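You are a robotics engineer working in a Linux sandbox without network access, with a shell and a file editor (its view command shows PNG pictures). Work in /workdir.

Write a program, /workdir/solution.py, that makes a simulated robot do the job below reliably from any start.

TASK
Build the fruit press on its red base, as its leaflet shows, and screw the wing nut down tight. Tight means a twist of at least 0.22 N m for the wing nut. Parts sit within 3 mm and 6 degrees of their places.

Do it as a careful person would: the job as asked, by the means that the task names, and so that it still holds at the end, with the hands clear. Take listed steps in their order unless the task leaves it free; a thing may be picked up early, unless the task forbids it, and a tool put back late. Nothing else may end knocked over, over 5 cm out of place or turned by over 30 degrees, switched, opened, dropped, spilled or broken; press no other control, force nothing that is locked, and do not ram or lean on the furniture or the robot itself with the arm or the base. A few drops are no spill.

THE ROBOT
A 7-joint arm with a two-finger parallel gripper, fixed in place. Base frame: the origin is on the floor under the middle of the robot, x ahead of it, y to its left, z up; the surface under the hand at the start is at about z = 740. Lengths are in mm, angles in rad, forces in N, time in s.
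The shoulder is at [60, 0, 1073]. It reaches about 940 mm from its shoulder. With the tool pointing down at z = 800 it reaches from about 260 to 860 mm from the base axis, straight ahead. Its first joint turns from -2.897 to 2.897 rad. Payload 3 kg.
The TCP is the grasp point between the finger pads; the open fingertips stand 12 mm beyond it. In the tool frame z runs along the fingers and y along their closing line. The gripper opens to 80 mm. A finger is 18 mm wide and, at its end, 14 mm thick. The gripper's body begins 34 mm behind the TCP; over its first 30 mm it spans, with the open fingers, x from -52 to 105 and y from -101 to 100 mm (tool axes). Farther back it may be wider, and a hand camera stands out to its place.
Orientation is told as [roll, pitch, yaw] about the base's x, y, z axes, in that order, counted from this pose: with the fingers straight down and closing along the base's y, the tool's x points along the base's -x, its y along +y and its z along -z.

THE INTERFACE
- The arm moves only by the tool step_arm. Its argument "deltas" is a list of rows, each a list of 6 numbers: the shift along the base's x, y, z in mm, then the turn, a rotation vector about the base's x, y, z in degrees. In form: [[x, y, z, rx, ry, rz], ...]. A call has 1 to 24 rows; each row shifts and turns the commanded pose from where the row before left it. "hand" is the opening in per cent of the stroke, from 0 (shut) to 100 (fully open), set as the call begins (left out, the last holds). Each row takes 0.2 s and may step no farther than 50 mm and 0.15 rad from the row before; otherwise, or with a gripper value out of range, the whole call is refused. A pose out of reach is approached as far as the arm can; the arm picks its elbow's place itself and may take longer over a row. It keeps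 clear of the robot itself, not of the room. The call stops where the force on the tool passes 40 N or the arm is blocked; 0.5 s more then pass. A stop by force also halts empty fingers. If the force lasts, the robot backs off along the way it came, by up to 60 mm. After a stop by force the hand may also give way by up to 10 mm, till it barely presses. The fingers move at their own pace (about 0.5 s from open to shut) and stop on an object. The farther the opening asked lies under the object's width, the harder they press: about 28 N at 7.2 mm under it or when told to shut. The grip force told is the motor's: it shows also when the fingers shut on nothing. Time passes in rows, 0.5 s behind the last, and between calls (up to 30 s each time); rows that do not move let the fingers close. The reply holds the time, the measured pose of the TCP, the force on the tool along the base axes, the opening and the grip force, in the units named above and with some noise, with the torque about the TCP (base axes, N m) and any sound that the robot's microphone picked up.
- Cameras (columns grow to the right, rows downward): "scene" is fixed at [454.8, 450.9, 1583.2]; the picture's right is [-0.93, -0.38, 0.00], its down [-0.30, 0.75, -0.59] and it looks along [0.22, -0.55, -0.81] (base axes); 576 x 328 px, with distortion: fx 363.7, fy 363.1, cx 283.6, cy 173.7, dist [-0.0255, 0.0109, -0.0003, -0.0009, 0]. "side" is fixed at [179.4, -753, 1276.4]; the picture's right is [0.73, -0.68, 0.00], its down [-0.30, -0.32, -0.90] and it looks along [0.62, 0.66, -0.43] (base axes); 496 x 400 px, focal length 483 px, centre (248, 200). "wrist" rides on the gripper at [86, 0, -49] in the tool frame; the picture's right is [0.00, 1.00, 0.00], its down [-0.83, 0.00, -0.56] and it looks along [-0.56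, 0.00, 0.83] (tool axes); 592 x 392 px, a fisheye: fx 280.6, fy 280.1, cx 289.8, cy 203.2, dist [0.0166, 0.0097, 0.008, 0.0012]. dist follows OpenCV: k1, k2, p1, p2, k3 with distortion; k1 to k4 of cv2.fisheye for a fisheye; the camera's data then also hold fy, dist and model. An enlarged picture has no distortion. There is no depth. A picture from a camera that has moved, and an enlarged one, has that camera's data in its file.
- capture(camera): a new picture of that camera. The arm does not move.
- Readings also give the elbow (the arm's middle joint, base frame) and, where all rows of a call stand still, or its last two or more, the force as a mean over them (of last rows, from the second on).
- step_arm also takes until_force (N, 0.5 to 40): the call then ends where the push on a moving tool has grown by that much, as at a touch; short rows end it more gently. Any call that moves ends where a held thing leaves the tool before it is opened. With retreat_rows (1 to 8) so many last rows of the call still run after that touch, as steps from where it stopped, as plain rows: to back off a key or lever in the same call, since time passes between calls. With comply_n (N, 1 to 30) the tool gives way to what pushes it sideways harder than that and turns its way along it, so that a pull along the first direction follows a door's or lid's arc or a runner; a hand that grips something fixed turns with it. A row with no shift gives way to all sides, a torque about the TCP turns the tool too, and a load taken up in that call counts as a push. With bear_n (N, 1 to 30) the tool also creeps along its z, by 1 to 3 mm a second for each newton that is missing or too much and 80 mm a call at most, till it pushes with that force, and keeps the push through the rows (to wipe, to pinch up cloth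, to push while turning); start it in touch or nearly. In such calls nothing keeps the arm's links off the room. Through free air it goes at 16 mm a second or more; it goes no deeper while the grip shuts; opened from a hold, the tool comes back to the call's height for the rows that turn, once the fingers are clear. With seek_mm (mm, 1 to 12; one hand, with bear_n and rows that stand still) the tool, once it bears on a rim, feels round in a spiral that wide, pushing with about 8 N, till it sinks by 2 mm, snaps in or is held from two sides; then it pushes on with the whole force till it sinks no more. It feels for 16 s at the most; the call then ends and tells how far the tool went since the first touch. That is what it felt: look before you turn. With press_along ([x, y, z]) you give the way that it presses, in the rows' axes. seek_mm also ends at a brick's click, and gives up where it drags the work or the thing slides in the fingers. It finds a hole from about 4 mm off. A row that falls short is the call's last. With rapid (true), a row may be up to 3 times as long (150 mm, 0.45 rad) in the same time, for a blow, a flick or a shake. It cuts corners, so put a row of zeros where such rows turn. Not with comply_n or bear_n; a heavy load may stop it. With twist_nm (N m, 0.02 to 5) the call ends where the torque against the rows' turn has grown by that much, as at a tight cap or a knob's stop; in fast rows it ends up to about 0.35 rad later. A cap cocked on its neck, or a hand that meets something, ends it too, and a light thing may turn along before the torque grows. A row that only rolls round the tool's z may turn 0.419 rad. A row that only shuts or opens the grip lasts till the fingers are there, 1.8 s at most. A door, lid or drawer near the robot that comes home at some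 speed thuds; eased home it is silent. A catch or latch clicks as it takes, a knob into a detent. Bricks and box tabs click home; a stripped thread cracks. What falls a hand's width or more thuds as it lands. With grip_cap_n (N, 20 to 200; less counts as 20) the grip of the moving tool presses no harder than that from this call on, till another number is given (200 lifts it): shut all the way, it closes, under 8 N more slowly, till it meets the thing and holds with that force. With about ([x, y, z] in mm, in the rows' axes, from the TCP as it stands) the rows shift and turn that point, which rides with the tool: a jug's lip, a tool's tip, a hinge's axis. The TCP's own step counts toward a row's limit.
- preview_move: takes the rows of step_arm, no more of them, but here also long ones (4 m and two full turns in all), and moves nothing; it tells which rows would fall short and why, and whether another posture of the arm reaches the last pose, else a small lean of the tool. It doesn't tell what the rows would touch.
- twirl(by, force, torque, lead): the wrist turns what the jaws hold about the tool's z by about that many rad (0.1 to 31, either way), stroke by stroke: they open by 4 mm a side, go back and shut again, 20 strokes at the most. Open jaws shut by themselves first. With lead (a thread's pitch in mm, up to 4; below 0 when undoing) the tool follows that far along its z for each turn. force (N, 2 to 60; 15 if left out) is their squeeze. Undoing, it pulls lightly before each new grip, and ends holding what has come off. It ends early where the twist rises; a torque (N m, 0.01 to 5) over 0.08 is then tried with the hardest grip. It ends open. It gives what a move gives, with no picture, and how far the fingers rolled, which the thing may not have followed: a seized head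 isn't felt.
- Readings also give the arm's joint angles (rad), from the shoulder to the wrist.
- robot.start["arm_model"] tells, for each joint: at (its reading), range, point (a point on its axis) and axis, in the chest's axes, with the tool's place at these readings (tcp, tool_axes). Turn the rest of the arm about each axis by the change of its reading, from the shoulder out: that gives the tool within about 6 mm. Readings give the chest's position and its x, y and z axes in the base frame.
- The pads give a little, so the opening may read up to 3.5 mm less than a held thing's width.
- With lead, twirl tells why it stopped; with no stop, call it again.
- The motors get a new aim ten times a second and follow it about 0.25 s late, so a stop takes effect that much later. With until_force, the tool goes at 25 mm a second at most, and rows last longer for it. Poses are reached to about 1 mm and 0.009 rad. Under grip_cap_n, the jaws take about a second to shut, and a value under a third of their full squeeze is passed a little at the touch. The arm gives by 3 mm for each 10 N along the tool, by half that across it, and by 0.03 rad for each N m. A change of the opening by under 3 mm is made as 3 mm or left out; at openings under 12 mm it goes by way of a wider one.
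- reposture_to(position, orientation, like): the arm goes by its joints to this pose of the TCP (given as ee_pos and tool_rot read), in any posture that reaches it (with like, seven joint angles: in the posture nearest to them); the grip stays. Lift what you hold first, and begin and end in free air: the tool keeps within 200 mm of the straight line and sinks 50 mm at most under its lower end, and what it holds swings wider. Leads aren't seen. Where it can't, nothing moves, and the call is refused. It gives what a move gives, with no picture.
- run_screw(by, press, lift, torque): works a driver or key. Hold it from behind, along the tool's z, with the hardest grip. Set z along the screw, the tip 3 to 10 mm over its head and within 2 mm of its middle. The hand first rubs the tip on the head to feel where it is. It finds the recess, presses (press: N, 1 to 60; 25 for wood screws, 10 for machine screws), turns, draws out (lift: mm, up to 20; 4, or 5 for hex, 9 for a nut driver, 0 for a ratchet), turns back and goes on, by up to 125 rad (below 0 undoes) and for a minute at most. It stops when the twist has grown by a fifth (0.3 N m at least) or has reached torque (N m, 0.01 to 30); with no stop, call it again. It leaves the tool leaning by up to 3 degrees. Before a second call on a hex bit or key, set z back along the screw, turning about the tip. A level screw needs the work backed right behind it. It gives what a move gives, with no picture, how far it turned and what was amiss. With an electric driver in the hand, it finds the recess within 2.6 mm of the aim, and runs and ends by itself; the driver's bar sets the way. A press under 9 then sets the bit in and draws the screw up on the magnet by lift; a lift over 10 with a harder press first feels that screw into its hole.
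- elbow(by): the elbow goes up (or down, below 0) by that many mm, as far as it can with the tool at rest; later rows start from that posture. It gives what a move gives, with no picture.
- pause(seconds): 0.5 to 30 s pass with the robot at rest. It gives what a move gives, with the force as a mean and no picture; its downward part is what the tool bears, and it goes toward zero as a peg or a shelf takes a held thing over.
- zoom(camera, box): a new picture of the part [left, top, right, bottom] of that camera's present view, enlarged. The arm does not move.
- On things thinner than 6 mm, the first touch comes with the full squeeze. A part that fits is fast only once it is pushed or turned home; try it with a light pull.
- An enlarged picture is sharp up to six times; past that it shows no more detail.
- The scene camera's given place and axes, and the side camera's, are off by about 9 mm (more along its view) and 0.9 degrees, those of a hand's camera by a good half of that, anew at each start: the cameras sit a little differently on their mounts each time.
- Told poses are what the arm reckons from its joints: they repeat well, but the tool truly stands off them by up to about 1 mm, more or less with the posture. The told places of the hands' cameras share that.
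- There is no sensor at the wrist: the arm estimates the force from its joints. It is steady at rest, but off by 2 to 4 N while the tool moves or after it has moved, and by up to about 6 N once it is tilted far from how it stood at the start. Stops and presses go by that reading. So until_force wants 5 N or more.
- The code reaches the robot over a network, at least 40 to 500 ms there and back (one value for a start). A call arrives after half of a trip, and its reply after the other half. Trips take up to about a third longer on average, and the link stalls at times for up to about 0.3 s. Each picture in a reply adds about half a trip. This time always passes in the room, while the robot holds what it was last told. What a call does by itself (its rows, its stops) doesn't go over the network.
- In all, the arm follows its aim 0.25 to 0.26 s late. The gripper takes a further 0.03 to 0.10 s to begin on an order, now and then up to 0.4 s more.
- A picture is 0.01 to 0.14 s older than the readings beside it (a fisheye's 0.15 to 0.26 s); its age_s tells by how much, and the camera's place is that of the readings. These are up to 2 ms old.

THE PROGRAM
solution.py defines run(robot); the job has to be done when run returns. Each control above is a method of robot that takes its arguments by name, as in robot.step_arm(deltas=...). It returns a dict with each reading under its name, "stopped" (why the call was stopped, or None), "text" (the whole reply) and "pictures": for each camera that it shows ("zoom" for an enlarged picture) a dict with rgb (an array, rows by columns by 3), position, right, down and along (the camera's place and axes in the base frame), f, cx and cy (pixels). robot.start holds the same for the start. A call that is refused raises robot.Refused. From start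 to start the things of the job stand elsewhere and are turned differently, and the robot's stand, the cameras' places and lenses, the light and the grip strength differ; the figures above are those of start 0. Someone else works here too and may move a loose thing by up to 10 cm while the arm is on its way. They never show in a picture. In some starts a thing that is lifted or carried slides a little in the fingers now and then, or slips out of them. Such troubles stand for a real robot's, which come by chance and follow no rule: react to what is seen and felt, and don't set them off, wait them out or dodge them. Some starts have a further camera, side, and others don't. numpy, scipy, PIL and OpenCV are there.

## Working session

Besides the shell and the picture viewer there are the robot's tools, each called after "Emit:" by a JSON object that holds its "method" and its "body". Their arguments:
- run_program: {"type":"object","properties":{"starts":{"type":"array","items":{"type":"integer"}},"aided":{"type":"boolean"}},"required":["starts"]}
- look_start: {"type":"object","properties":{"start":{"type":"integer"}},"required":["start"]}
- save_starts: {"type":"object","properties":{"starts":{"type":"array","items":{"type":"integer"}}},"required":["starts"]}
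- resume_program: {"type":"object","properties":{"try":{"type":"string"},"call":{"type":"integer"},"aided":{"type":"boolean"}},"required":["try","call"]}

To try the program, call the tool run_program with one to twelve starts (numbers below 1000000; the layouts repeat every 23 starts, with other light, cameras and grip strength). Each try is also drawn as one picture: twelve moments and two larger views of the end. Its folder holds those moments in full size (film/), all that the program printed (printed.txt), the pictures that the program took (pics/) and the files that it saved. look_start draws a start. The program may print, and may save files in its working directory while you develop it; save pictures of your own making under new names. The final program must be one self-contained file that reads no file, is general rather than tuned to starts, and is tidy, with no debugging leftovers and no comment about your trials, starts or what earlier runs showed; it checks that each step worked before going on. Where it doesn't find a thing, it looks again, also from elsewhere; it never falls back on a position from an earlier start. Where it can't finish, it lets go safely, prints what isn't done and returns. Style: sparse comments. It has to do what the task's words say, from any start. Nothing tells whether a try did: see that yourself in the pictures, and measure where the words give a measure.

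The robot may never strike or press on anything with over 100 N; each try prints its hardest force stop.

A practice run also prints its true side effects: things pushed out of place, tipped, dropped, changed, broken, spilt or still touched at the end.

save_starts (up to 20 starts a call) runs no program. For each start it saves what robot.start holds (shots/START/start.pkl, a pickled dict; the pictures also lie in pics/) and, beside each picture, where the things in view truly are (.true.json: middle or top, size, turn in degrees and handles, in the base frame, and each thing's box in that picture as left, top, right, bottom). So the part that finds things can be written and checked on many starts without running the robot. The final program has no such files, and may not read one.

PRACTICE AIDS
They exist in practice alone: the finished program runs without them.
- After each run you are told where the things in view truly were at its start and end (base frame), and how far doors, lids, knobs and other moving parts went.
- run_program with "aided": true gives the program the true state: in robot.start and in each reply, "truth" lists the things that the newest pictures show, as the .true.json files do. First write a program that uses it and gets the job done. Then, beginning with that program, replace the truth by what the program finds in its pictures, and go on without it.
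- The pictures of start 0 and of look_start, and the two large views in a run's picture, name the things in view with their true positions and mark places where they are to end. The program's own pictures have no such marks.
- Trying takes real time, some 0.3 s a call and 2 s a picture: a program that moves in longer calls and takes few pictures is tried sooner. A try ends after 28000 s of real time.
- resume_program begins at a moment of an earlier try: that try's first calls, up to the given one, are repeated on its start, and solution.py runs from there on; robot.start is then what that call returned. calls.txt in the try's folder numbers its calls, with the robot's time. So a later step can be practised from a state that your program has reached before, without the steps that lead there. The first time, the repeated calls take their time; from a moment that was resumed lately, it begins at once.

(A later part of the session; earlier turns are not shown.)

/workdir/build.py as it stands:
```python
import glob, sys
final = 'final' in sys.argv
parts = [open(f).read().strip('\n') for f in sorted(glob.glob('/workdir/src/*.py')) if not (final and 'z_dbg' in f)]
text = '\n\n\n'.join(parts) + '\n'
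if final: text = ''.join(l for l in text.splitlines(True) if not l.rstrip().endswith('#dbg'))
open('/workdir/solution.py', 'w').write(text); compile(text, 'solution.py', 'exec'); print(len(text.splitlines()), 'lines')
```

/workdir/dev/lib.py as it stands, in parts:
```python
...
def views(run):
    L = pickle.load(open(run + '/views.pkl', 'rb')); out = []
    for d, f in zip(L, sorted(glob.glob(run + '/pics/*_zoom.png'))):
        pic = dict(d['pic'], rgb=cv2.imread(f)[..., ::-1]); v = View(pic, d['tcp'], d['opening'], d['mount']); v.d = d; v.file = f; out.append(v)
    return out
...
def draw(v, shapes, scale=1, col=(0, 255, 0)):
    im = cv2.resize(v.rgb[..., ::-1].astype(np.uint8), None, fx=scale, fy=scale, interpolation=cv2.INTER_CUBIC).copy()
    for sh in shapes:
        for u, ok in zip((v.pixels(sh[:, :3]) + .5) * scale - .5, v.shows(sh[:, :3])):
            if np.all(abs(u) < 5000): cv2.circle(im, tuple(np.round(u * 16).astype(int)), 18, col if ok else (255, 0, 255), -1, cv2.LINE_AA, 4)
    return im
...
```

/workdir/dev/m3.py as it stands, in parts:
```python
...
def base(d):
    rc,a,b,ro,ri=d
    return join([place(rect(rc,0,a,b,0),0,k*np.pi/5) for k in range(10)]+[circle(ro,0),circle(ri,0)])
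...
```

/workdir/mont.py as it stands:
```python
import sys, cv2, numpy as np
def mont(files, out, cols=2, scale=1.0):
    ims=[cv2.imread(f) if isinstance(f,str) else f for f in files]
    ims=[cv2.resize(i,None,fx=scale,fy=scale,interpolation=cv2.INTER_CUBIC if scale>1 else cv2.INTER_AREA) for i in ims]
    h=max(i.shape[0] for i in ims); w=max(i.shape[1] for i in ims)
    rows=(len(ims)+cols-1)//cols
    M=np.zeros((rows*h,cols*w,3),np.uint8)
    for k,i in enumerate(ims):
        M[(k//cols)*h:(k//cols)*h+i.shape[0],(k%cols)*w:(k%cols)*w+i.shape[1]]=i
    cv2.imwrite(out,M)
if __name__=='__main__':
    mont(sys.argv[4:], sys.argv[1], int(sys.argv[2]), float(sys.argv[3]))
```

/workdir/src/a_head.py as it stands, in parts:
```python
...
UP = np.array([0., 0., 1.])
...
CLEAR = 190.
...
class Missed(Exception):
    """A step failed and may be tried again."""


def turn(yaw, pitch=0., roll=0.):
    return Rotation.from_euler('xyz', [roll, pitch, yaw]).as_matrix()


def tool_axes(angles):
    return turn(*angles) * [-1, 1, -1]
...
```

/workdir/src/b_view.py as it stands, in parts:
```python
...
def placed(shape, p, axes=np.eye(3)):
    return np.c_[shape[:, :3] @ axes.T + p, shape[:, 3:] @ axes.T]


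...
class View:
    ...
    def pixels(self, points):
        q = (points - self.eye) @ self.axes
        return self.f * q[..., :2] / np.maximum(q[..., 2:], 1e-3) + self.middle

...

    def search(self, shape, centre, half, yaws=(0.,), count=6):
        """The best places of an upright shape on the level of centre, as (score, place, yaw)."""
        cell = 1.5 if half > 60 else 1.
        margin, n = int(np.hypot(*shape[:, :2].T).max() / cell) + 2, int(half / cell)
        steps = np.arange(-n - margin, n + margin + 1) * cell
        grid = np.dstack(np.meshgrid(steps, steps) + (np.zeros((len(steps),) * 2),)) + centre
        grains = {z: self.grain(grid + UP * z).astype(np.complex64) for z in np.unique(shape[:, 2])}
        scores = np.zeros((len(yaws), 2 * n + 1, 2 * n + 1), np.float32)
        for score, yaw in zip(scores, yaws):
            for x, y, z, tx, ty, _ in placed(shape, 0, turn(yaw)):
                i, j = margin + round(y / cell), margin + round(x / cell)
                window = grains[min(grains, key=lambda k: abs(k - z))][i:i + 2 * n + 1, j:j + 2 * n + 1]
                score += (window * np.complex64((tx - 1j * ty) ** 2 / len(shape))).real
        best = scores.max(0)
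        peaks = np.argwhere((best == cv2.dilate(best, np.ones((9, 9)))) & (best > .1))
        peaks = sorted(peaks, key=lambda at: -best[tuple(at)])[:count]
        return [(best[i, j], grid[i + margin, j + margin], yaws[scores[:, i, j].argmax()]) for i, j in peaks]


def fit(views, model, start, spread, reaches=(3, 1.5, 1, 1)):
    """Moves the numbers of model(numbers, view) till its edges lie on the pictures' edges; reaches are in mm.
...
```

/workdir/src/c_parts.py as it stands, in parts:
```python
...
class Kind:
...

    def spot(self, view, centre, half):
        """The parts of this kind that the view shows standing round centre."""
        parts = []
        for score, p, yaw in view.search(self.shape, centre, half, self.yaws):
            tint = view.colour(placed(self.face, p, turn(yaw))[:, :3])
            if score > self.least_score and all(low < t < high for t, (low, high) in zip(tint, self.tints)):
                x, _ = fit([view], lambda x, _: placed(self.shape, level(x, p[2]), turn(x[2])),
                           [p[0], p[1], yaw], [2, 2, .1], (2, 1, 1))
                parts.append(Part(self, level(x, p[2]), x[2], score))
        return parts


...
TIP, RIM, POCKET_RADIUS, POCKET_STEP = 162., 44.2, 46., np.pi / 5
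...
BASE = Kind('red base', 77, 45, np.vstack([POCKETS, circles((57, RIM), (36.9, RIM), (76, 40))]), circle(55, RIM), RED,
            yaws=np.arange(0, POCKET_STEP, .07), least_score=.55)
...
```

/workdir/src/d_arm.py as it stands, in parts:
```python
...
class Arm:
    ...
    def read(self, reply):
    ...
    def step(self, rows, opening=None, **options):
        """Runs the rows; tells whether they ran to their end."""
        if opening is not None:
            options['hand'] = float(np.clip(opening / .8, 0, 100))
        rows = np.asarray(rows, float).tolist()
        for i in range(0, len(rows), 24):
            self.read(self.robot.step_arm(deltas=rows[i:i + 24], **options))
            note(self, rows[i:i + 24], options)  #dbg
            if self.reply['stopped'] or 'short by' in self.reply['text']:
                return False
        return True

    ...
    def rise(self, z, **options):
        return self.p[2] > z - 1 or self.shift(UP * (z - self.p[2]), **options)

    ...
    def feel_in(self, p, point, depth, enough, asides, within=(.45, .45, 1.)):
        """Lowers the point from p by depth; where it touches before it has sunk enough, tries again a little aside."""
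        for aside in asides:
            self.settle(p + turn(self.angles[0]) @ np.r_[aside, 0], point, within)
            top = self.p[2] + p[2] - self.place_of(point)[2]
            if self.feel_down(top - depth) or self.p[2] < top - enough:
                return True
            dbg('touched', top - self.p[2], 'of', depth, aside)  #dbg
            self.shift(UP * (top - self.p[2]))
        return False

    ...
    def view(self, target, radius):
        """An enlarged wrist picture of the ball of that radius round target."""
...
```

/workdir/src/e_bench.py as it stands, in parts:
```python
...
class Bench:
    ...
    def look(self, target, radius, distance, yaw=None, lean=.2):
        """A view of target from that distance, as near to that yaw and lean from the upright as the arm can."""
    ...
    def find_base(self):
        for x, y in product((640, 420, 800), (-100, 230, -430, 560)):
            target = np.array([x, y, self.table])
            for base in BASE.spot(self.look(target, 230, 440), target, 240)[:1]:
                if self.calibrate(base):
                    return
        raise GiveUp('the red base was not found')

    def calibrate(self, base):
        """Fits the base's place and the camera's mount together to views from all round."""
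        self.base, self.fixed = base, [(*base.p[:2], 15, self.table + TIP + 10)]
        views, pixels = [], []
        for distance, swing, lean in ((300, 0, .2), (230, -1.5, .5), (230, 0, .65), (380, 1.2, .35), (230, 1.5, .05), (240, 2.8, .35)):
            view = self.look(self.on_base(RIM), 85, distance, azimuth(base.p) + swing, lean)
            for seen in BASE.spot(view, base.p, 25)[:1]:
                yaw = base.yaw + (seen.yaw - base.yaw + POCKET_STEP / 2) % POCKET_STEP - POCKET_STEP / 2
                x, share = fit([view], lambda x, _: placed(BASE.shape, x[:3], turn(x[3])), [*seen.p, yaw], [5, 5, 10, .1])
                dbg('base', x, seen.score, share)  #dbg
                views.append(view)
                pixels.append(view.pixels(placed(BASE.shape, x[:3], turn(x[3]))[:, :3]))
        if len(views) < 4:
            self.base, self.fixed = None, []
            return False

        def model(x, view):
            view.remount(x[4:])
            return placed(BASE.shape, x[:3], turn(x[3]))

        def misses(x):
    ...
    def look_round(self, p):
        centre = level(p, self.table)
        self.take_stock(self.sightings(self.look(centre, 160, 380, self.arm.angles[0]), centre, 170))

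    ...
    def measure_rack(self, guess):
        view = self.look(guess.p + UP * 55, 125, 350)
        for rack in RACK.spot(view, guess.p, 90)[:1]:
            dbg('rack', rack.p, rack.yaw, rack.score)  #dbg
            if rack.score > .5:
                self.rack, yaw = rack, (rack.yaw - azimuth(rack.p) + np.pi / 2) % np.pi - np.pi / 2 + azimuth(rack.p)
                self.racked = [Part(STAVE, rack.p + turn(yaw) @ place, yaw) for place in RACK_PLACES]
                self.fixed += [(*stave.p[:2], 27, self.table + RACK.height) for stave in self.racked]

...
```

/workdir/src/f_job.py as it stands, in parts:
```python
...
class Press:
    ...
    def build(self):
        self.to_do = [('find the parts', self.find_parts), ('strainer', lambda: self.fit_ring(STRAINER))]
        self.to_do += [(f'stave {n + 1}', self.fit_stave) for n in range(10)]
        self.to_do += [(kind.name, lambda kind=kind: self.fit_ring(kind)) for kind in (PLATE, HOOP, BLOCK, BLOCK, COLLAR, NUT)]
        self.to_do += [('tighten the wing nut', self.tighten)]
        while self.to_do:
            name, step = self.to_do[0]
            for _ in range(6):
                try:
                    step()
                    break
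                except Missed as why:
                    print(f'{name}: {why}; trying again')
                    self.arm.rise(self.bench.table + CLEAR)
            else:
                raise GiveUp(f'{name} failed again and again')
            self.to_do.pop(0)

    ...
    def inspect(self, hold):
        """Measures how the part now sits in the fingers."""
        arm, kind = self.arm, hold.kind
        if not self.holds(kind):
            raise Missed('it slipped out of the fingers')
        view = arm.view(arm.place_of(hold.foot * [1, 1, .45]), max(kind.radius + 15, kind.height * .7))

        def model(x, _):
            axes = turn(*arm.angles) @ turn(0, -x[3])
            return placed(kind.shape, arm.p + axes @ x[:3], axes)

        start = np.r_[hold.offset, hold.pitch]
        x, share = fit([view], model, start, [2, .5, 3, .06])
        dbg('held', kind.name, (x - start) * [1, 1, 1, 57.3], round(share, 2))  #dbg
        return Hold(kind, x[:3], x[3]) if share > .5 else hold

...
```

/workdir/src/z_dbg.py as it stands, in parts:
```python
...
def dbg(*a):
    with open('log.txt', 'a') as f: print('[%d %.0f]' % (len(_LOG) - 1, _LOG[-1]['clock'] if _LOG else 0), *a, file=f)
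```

```bash
cd /workdir; cat runs/019_start0/log.txt; tail -32 runs/019_start0/moves.txt | cut -c1-220; python3 mont.py pics/m1.png 4 .75 $(ls runs/019_start0/pics/*zoom.png | tail -n +17 | head -4) $(ls runs/019_start0/pics/*zoom.png | tail -8)
```

```text
[1 8] base [762.56 -97.98 731.08   0.  ] 0.6557561 0.9169139465875371
[2 14] base [ 759.04 -100.12  738.47   -0.01] 0.62290186 0.5459940652818991
[3 18] base [760.67 -95.29 738.25  -0.01] 0.65152806 0.5103857566765578
[4 23] base [758.66 -96.72 732.62   0.02] 0.74598837 0.5608308605341247
[5 26] base [ 759.42 -101.2   738.92    0.  ] 0.6193173 0.4658753709198813
[6 31] base [ 758.47 -103.41  737.71   -0.  ] 0.5529679 0.47181008902077154
[6 31] calibrated [ 760.18 -100.02  738.97    0.02    1.33   -0.82   -6.43    0.44    0.04   -2.43] 0.5425321463897131
[6 31] spout 3.1624429390066635
[14 73] stock [('hoop', [622.1, -1.0], 0.97), ('plate', [855.6, -175.5], 0.93), ('strainer', [649.9, -195.9], 0.95), ('block', [652.6, -310.0], 0.97), ('block', [688.3, -452.4], 0.96), ('collar', [795.4, -442.9], 0.95), ('nut', [662.1, 234.7], 0.7)]
[15 79] rack [835.   118.4  738.97] -0.016057792282047248 0.6395424
[15 79] grip strainer -10.9 11.48 [ 649.94 -195.86  756.97] [-0.06  0.    0.  ] 38
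[16 84] last look [-0.15  1.03 -0.05] 0.34
[17 89] stock [('strainer', [649.8, -192.7], 0.89), ('block', [659.2, -311.9], 0.93), ('hoop', [622.1, -1.0], 0.97), ('plate', [855.6, -175.5], 0.93), ('block', [688.3, -452.4], 0.96), ('collar', [795.4, -442.9], 0.95), ('nut', [662.1, 234.7], 0.7)]
[17 89] grip strainer -10.9 12.0 [ 649.83 -192.66  756.97] [-0.05  0.    0.  ] 38
[18 93] last look [ 1.58  0.83 -0.01] 0.84
[18 93]   ! 101.4 [ 650.8 -191.9  929. ] ['heard: thud', 'stopped in row 3: the held thing left the tool; the commanded pose is now the measured one']
[26 139] stock [('hoop', [617.7, -0.0], 0.95), ('plate', [857.6, -175.0], 0.96), ('strainer', [650.0, -200.3], 0.93), ('block', [653.9, -307.4], 0.97), ('block', [690.0, -449.3], 0.96), ('collar', [797.6, -442.0], 0.96), ('nut', [657.3, 240.5], 0.74)]
[26 139] grip strainer -10.9 10.91 [ 649.99 -200.26  756.97] [-0.07  0.    0.  ] 38
[27 144] last look [-0.5   3.52 -0.12] 0.86
[28 158] held strainer [ 1.01  0.89 -0.43  0.15] 0.75
[28 158] touched 8.519301592762986 of 56.0 (0, 0)
[28 158] release strainer [760.5 -99.9 899.2] 141.57432443262496 111.0
[28 158]   ! 170.2 [759.5 -99.3 900.6] ['heard: thud']
[29 175] seat strainer [ 1.71 -0.   -5.41] 0.93 [-0.01 -0.  ]
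[29 175] stave [810.78  42.78 744.67] [-0.02  0.    0.  ] room 40.1 pocket 0 3.16
[30 178] last look [-0.44  1.52  0.  ] 0.88
[31 198] held stave [ 0.22  0.58 -1.31 -0.37] 1.0
[31 198] touched 6.0087071151874625 of 15.70000000000016 (0, 0)
[31 198] touched 6.308707115187644 of 15.70000000000016 (np.float64(-0.046719235682062106), np.float64(1.5993177648664083))
[31 198] touched 6.308707115187417 of 15.70000000000016 (np.float64(-1.4105315134052578), np.float64(0.7552488660638117))
[31 198] touched 6.108707115187485 of 15.70000000000016 (np.float64(-1.356960050736653), np.float64(-0.8477378254535894))
[31 198] touched 6.208707115187508 of 15.70000000000016 (np.float64(0.060163444620762487), np.float64(-1.5988684623606049))
[31 198] touched 4.808396265063379 of 15.70000000000016 (np.float64(1.416831227106111), np.float64(-0.7433634870620106))
[31 198] touched 5.008396265063425 of 15.70000000000016 (np.float64(1.3497849520930556), np.float64(0.8591161639168177))
197.0 3 [ -0.9  -0.6 -97.2   0.   -0.1   0.4] {} -> [805.1 -99.8 917.4] [ 3.17  0.01 -0.  ] F [0.6, -1.4, 1.6] [0.19, -0.01, -0.02] op 21.5 elb [338.7, -71.1, 1228.1] 
198.0 1 [0. 0. 0. 0. 0. 0.] {} -> [804.7 -99.5 916.8] [ 3.17  0.   -0.  ] F [0.6, -1.0, 1.6] [0.14, -0.03, 0.01] op 21.5 elb [338.7, -71.1, 1228.1] 
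199.7 1 [  1.2   1.  -39.3  -0.1   0.5  -0.5] {} -> [806.5 -97.9 877.1] [ 3.16 -0.01  0.  ] F [0.3, 0.2, 0.0] [0.0, -0.03, 0.03] op 21.5 elb [348.1, -72.0, 1209.0] 
200.7 1 [-0.6 -0.6 -5.6  0.   0.   0. ] {} -> [806.1 -99.6 872. ] [ 3.16 -0.01  0.  ] F [1.9, -0.7, 1.9] [0.07, 0.17, -0.08] op 21.5 elb [348.9, -73.1, 1206.9] 
201.7 1 [-0.2  0.9 -0.4  0.   0.   0. ] {} -> [805.7 -98.6 871.6] [ 3.16 -0.01  0.  ] F [1.2, -0.7, 1.4] [0.05, 0.02, -0.03] op 21.5 elb [349.0, -72.2, 1208.0] 
203.4 6 [  0.    0.  -15.8   0.    0.    0. ] {'until_force': 7.0} -> [805.7 -98.7 865.5] [ 3.16 -0.01  0.  ] F [1.2, -1.0, 2.5] [0.03, -0.03, 0.24] op 21.5 elb [350.0, -73.1, 1205.1] ['stopped in row 5: the force on the
204.5 1 [0. 0. 6. 0. 0. 0.] {} -> [805.7 -98.5 871.8] [ 3.16 -0.01  0.  ] F [0.8, -1.5, 2.0] [0.07, -0.01, 0.06] op 21.5 elb [348.0, -72.0, 1208.1] 
205.5 1 [ 0.2 -1.3 -0.2  0.   0.   0. ] {} -> [805.9 -99.7 871.5] [ 3.16 -0.01  0.  ] F [0.3, -1.2, 2.0] [0.09, -0.02, 0.13] op 21.5 elb [349.0, -73.0, 1207.0] 
207.4 6 [  0.    0.  -15.7   0.    0.    0. ] {'until_force': 7.0} -> [806.4 -99.5 865.2] [ 3.16 -0.01  0.  ] F [1.0, -1.0, 1.2] [0.12, 0.05, 0.09] op 21.5 elb [350.1, -73.0, 1203.8] ['stopped in row 5: the force on the 
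208.4 1 [0.  0.  6.3 0.  0.  0. ] {} -> [805.9 -99.7 871.4] [ 3.16 -0.01  0.  ] F [1.9, -1.6, 1.1] [0.32, 0.08, 0.23] op 21.5 elb [348.9, -72.9, 1207.1] 
209.4 1 [1.1 0.4 0.1 0.  0.  0. ] {} -> [806.9 -99.2 871.6] [ 3.16 -0.01  0.  ] F [1.3, -1.3, 1.4] [0.29, 0.05, 0.13] op 21.5 elb [348.8, -72.0, 1206.1] 
211.3 6 [  0.    0.  -15.8   0.    0.    0. ] {'until_force': 7.0} -> [807.3 -99.1 865.2] [ 3.16 -0.01  0.  ] F [1.1, -1.0, 2.4] [0.17, 0.06, 0.13] op 21.5 elb [351.0, -73.0, 1203.1] ['stopped in row 6: the force on the 
212.3 1 [0.  0.  6.3 0.  0.  0. ] {} -> [807.  -99.1 871.6] [ 3.16 -0.01  0.  ] F [1.5, -1.4, 1.2] [0.13, 0.07, 0.08] op 21.5 elb [349.1, -73.0, 1206.1] 
213.3 1 [ 0.2  1.2 -0.1  0.   0.   0. ] {} -> [806.9 -98.  871.4] [ 3.16 -0.01  0.  ] F [1.4, -1.6, 1.9] [0.19, -0.02, 0.09] op 21.5 elb [349.1, -72.0, 1207.0] 
215.3 6 [  0.    0.  -15.6   0.    0.    0. ] {'until_force': 7.0} -> [807.9 -98.3 865.4] [ 3.16 -0.01  0.  ] F [1.2, 0.0, 1.2] [0.06, 0.14, -0.01] op 21.5 elb [350.7, -73.0, 1201.9] ['stopped in row 6: the force on the 
216.3 1 [0.  0.  6.1 0.  0.  0. ] {} -> [807.5 -98.1 870.9] [ 3.16 -0.01  0.  ] F [1.6, -0.7, 1.1] [0.0, 0.19, 0.0] op 21.5 elb [349.9, -71.9, 1205.2] 
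217.3 1 [-1.4  1.   0.5  0.   0.   0. ] {} -> [806.3 -97.2 872. ] [ 3.16 -0.01  0.  ] F [2.9, -0.6, 0.5] [0.04, 0.25, -0.01] op 21.5 elb [349.0, -71.9, 1207.0] 
218.3 1 [-0.4  0.2 -0.4  0.   0.   0. ] {} -> [806.  -96.3 872.1] [ 3.16 -0.01  0.  ] F [2.2, -0.4, 0.7] [-0.05, 0.16, 0.12] op 21.5 elb [349.0, -71.9, 1208.1] 
219.3 1 [-0.2 -0.5 -0.5  0.   0.   0. ] {} -> [805.  -96.9 870.9] [ 3.16 -0.01  0.  ] F [1.6, 0.1, 0.3] [0.02, 0.21, 0.22] op 21.5 elb [347.9, -72.0, 1208.0] 
220.4 1 [0.6 0.  0.5 0.  0.  0. ] {} -> [806.4 -97.5 871.6] [ 3.16 -0.01  0.  ] F [1.9, -0.3, 0.9] [0.08, 0.21, 0.21] op 21.5 elb [349.2, -73.0, 1206.9] 
221.4 1 [-0.5  0.5 -0.1  0.   0.   0. ] {} -> [805.9 -96.2 871.7] [ 3.16 -0.01  0.  ] F [2.2, -0.7, 0.2] [0.13, 0.36, 0.26] op 21.5 elb [348.9, -72.0, 1207.9] 
222.4 1 [-0.1 -0.6 -0.2  0.   0.   0. ] {} -> [805.5 -97.5 871.2] [ 3.16 -0.01  0.  ] F [1.6, -0.7, -0.2] [0.17, 0.18, 0.15] op 21.5 elb [349.1, -73.0, 1207.9] 
224.3 6 [  0.    0.  -15.4   0.    0.    0. ] {'until_force': 7.0} -> [805.9 -98.3 865.3] [ 3.16 -0.    0.01] F [1.8, -2.5, 1.0] [-0.14, -0.03, 0.29] op 21.5 elb [350.1, -73.2, 1204.9] ['stopped in row 5: the force on th
225.3 1 [0.  0.  6.2 0.  0.  0. ] {} -> [805.6 -97.5 870.7] [ 3.16 -0.01  0.  ] F [1.1, 0.4, -0.1] [-0.03, 0.12, 0.13] op 21.5 elb [349.1, -73.1, 1208.0] 
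226.3 1 [-1.  -0.2  0.6  0.   0.   0. ] {} -> [804.6 -98.1 872.1] [ 3.16 -0.01  0.  ] F [0.6, -0.2, -0.4] [0.07, 0.03, 0.04] op 21.5 elb [347.9, -73.1, 1208.9] 
228.1 6 [  0.    0.  -16.3   0.    0.    0. ] {'until_force': 7.0} -> [804.8 -97.5 866.7] [ 3.16 -0.01  0.  ] F [1.1, 0.0, 0.5] [0.04, -0.03, 0.22] op 21.5 elb [348.9, -73.0, 1207.1] ['stopped in row 5: the force on the 
229.2 1 [0.  0.  4.8 0.  0.  0. ] {} -> [803.9 -97.6 871. ] [ 3.16 -0.01  0.  ] F [1.3, -0.7, 0.7] [0.06, 0.01, 0.08] op 21.5 elb [347.9, -73.0, 1208.9] 
230.3 1 [ 0.5 -1.4  0.4  0.   0.   0. ] {} -> [804.4 -98.9 871.3] [ 3.16 -0.01  0.  ] F [1.0, -0.3, 0.9] [0.0, 0.01, 0.0] op 21.5 elb [347.8, -74.2, 1209.2] 
231.3 1 [ 0.1 -0.4  0.2  0.   0.   0. ] {} -> [804.6 -99.3 871.9] [ 3.16 -0.01  0.  ] F [1.1, -0.5, 1.5] [-0.07, 0.0, -0.13] op 21.5 elb [347.8, -74.2, 1209.2] 
233.1 6 [  0.    0.  -16.1   0.    0.    0. ] {'until_force': 7.0} -> [805.1 -99.1 866.5] [ 3.16 -0.01  0.  ] F [0.3, 0.3, 2.1] [-0.23, 0.0, -0.16] op 21.5 elb [349.0, -74.1, 1205.9] ['stopped in row 5: the force on the 
234.1 1 [0. 0. 5. 0. 0. 0.] {} -> [805.1 -99.2 871.5] [ 3.16 -0.01  0.  ] F [1.3, -0.1, 0.0] [-0.12, 0.03, -0.16] op 21.5 elb [348.0, -74.2, 1208.0] 
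235.5 3 [  0.    0.  127.5   0.    0.    0. ] {} -> [805.  -99.1 998.6] [ 3.16 -0.01  0.  ] F [1.3, -0.6, 0.5] [0.22, 0.0, 0.16] op 21.5 elb [329.1, -66.2, 1246.0] 
```

View /workdir/pics/m1.png

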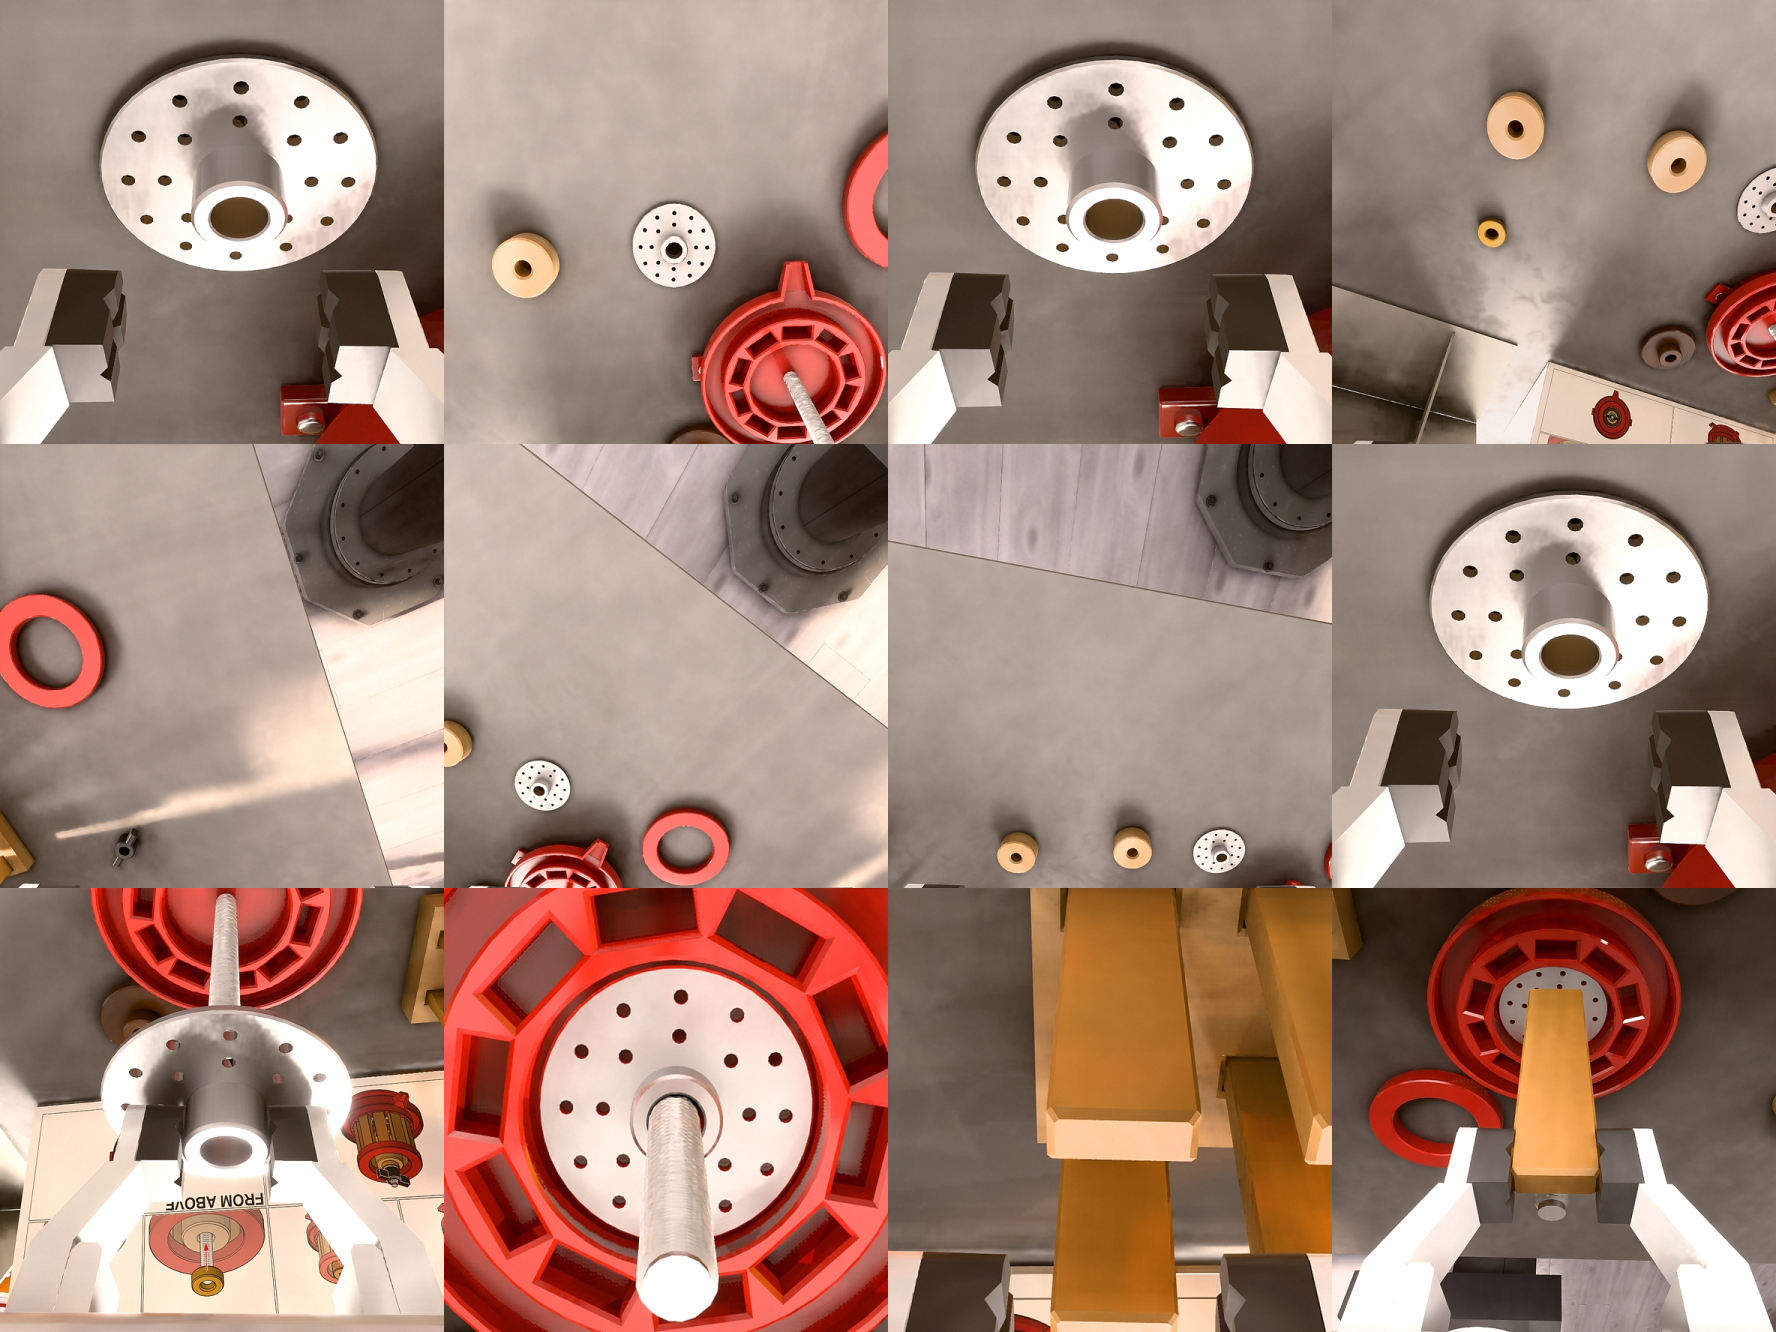

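```bash
cd /workdir; cat > dev/t6.py <<'E'
exec(open('/workdir/dev/lib.py').read())
V=views('runs/019_start0')[1:7]; ims=[]
for v in V:
    seen=BASE.spot(v,np.array([760,-99,740.]),25)[0]
    x,q=fit([v],lambda x,_:placed(BASE.shape,x[:3],turn(x[3])),[*seen.p,seen.yaw],[5,5,10,.1]); print(seen.p,seen.yaw,x,q,v.f,v.eye)
    ims.append(draw(v,[placed(BASE.shape,x[:3],turn(x[3]))],1.1))
mont(ims,'pics/m1.png',3)
E
python3 dev/t6.py
```

```text
[762.82 -98.41 740.  ] -0.0074911060737926395 [762.56 -97.98 731.09   0.  ] 0.9050445103857567 967.2 [ 697.85  -89.38 1078.5 ]
[759.28 -99.96 740.  ] -0.00511801484052374 [ 758.97 -100.08  738.72   -0.01] 0.5578635014836796 718.2 [765.84  13.19 986.1 ]
[758.88 -99.12 740.  ] 0.012541595431460151 [760.45 -99.6  737.19   0.  ] 0.5133531157270029 718.2 [619.6  -77.33 967.03]
[756.94 -99.2  740.  ] 0.02110401293932392 [759.34 -95.73 731.72   0.  ] 0.7952522255192879 1244.2 [ 693.78 -209.96 1141.47]
[ 759.31 -101.11  740.  ] 0.008571355468697143 [ 759.58 -100.72  738.47    0.01] 0.4688427299703264 719.8 [ 756.09 -107.3  1014.  ]Traceback (most recent call last):
  File "/workdir/dev/t6.py", line 4, in <module>
    seen=BASE.spot(v,np.array([760,-99,740.]),25)[0]
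         ~~~~~~~~~~~~~~~~~~~~~~~~~~~~~~~~~~~~~~~~^^^
IndexError: list index out of range
```

View /workdir/pics/m1.png

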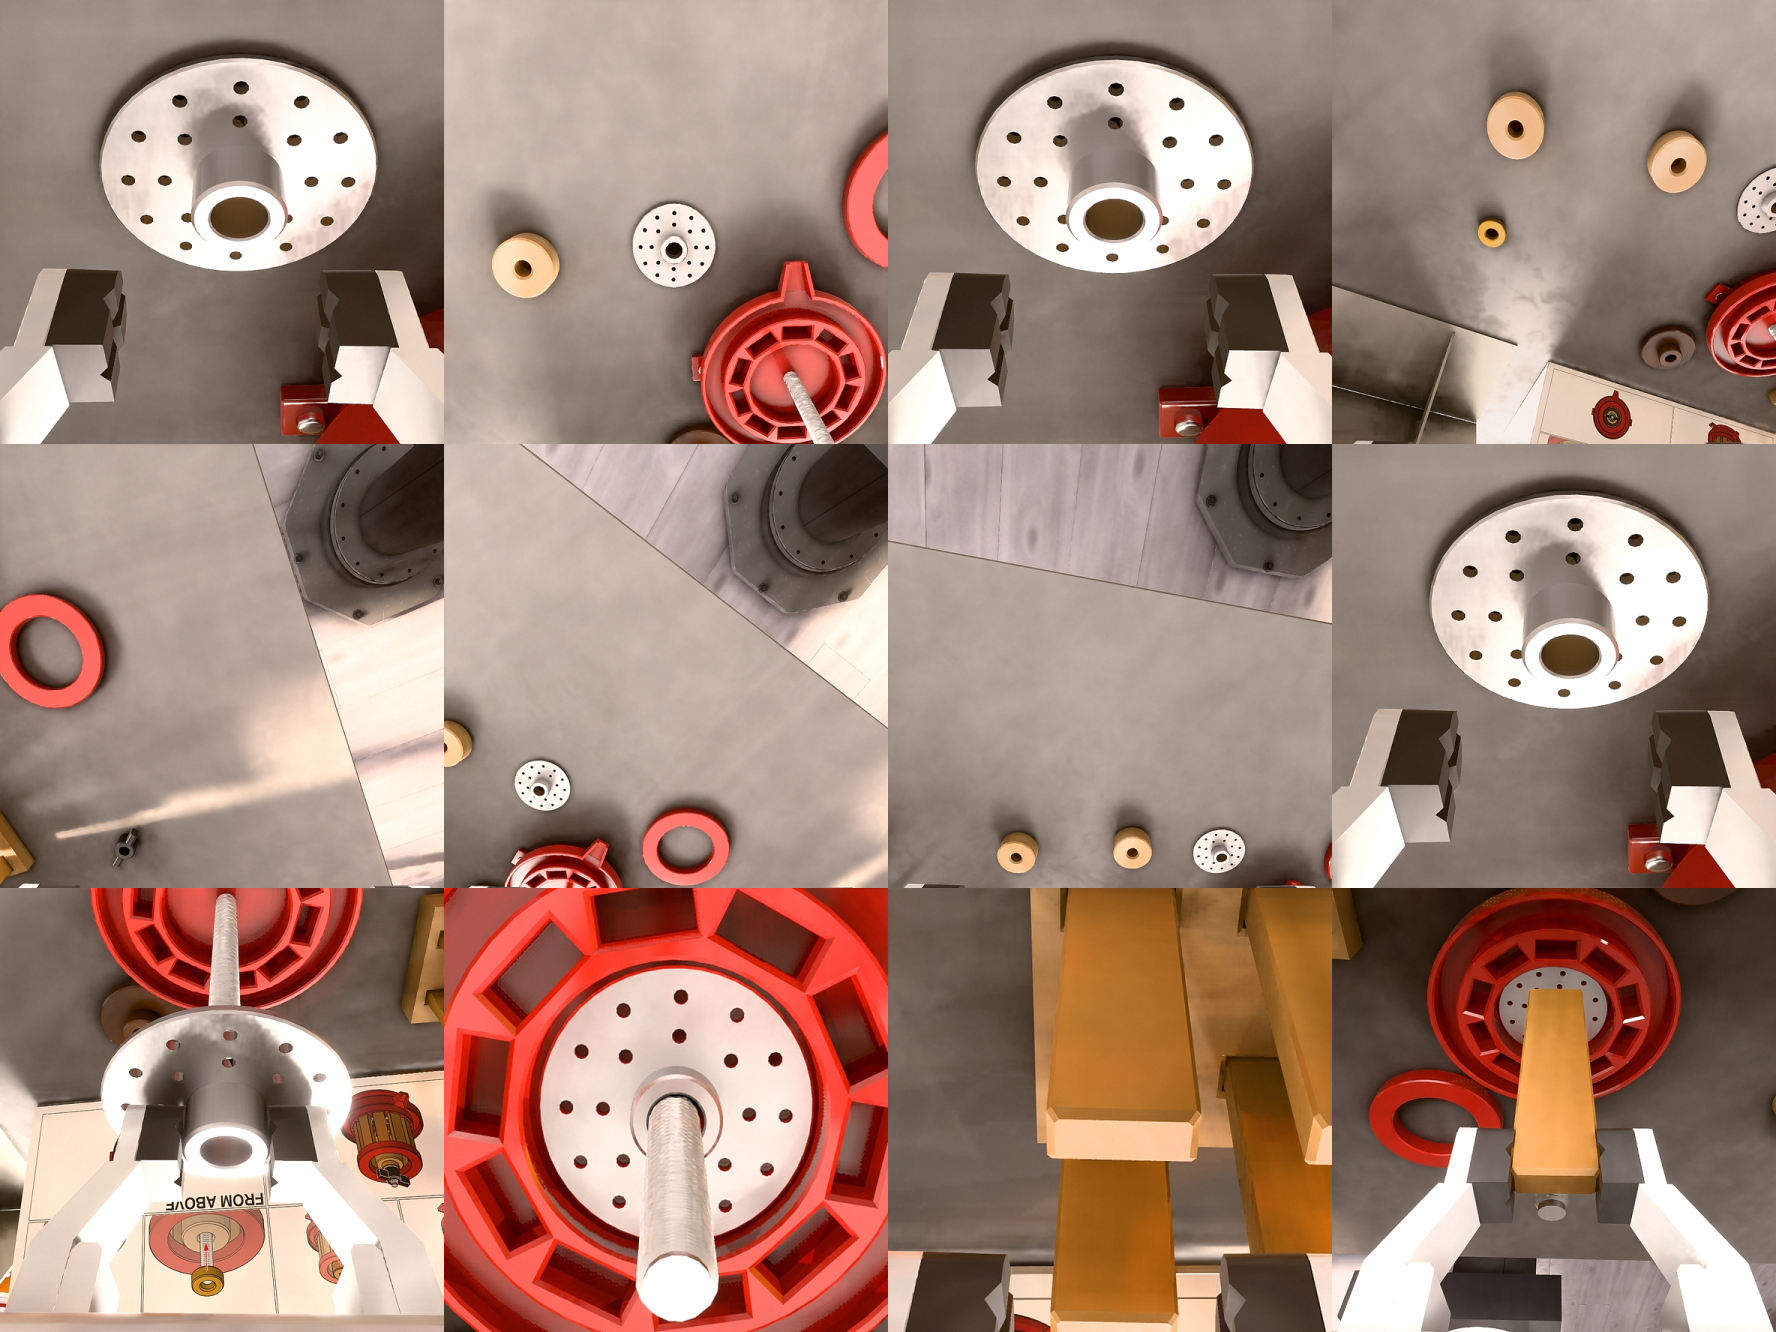

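```bash
cd /workdir; cat > dev/t6.py <<'E'
exec(open('/workdir/dev/lib.py').read())
V=views('runs/019_start0')[1:7]; ims=[]
for v in V:
    t0=time.time()
    S=[s for dz in range(-15,16,5) for s in BASE.spot(v,np.array([760,-99,740.+dz]),25)[:1]]; print([(s.p[2],round(float(s.score),2)) for s in S])
    seen=max(S,key=lambda s:s.score)
    x,q=fit([v],lambda x,_:placed(BASE.shape,x[:3],turn(x[3])),[*seen.p,seen.yaw],[5,5,10,.1]); print(x,q,time.time()-t0)
    ims.append(draw(v,[placed(BASE.shape,x[:3],turn(x[3]))],1.1))
mont(ims,'pics/m1.png',3)
E
python3 dev/t6.py
```

```text
[(np.float64(725.0), 0.84), (np.float64(730.0), 0.91), (np.float64(735.0), 0.86), (np.float64(740.0), 0.67), (np.float64(745.0), 0.57)]
[762.56 -97.98 731.08   0.  ] 0.9109792284866469 0.5262579917907715
[(np.float64(725.0), 0.74), (np.float64(730.0), 0.81), (np.float64(735.0), 0.79), (np.float64(740.0), 0.62)]
[ 761.4  -104.66  732.65    0.  ] 0.8753709198813057 0.5076570510864258
[(np.float64(725.0), 0.76), (np.float64(730.0), 0.87), (np.float64(735.0), 0.83), (np.float64(740.0), 0.65)]
[766.56 -98.5  732.23   0.  ] 0.7685459940652819 0.5039012432098389
[(np.float64(725.0), 0.8), (np.float64(730.0), 0.86), (np.float64(735.0), 0.87), (np.float64(740.0), 0.74), (np.float64(745.0), 0.65), (np.float64(750.0), 0.56), (np.float64(755.0), 0.56)]
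[759.39 -95.67 731.6    0.  ] 0.8931750741839762 0.554945707321167
[(np.float64(725.0), 0.84), (np.float64(730.0), 0.93), (np.float64(735.0), 0.81), (np.float64(740.0), 0.61)]
[758.3  -98.33 730.87   0.  ] 0.9436201780415431 0.4949610233306885
[(np.float64(725.0), 0.73), (np.float64(730.0), 0.83), (np.float64(735.0), 0.77)]
[755.8  -99.83 731.88   0.  ] 0.8516320474777448 0.4873225688934326
```

View /workdir/pics/m1.png

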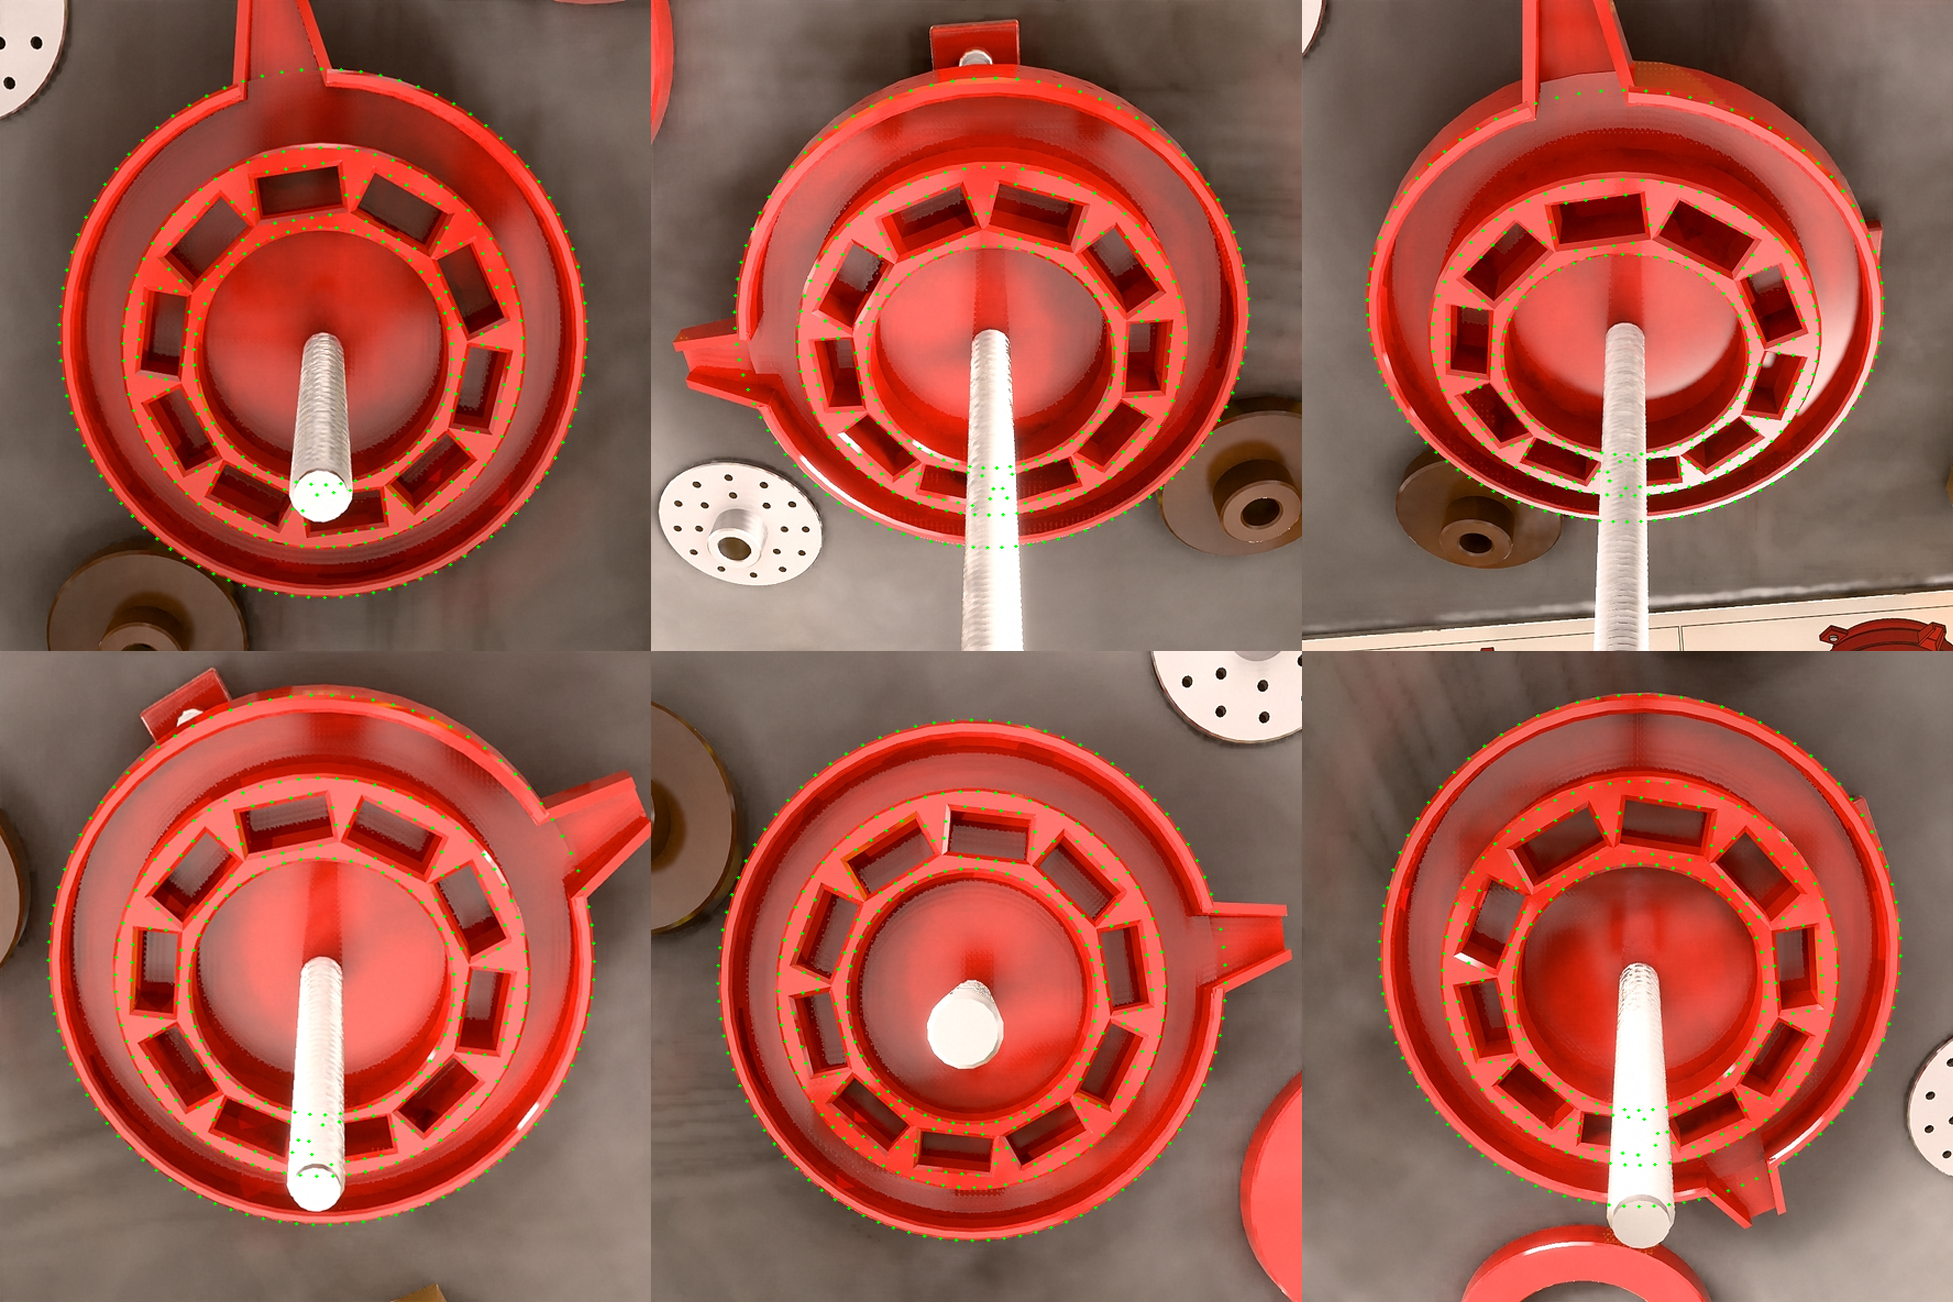

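```bash
cd /workdir; python3 - <<'E'
s=open('src/e_bench.py').read()
a=s.index("            for seen in BASE.spot(view, base.p, 25)[:1]:"); b=s.index("        if len(views) < 4:")
s=s[:a]+'''            sightings = [seen for z in range(-20, 21, 5) for seen in BASE.spot(view, base.p + UP * z, 28, 1)]
            if sightings:
                seen = max(sightings, key=lambda seen: seen.score)
                yaw = base.yaw + (seen.yaw - base.yaw + POCKET_STEP / 2) % POCKET_STEP - POCKET_STEP / 2
                x, share = fit([view], lambda x, _: placed(BASE.shape, x[:3], turn(x[3])), [*seen.p, yaw], [5, 5, 10, .1])
                dbg('base', x, round(seen.score, 2), round(share, 2))  #dbg
                if share > .6:
                    views.append(view)
                    pixels.append(view.pixels(placed(BASE.shape, x[:3], turn(x[3]))[:, :3]))
'''+s[b:]
s=s.replace("BASE.spot(self.look(target, 230, 440), target, 240)[:1]","BASE.spot(self.look(target, 230, 440), target, 240, 1)").replace("RACK.spot(view, guess.p, 90)[:1]","RACK.spot(view, guess.p, 90, 1)")
open('src/e_bench.py','w').write(s)
s=open('src/c_parts.py').read()
s=s.replace("def spot(self, view, centre, half):","def spot(self, view, centre, half, count=6):").replace("half, self.yaws):","half, self.yaws, count):")
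open('src/c_parts.py','w').write(s)
s=open('src/b_view.py').read()
s=s.replace("half, yaws=(0.,), count=6):","half, yaws, count):")
open('src/b_view.py','w').write(s)
s=open('src/d_arm.py').read()
s=s.replace('''            if self.reply['stopped'] or''','''            if 'left the tool' in self.reply['text']:
                raise Dropped(self.p)
            if self.reply['stopped'] or''')
s=s.replace("dbg('touched', top - self.p[2], 'of', depth, aside)","dbg('touched %.1f of %.1f' % (top - self.p[2], depth), np.array(aside))")
open('src/d_arm.py','w').write(s)
s=open('src/a_head.py').read()
s=s.replace('''may be tried again."""
''','''may be tried again."""


class Dropped(Missed):
    def __init__(self, where):
        super().__init__('it slipped out of the fingers')
        self.where = where
''')
open('src/a_head.py','w').write(s)
s=open('src/f_job.py').read()
s=s.replace("raise Missed('it slipped out of the fingers')","raise Dropped(arm.p)")
s=s.replace('''                    self.arm.rise(self.bench.table + CLEAR)
''','''                    self.arm.rise(self.bench.table + CLEAR)
                    if isinstance(why, Dropped):
                        self.bench.look_round(why.where)
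''')
open('src/f_job.py','w').write(s)
E
python3 build.py
```

```text
923 lines
```

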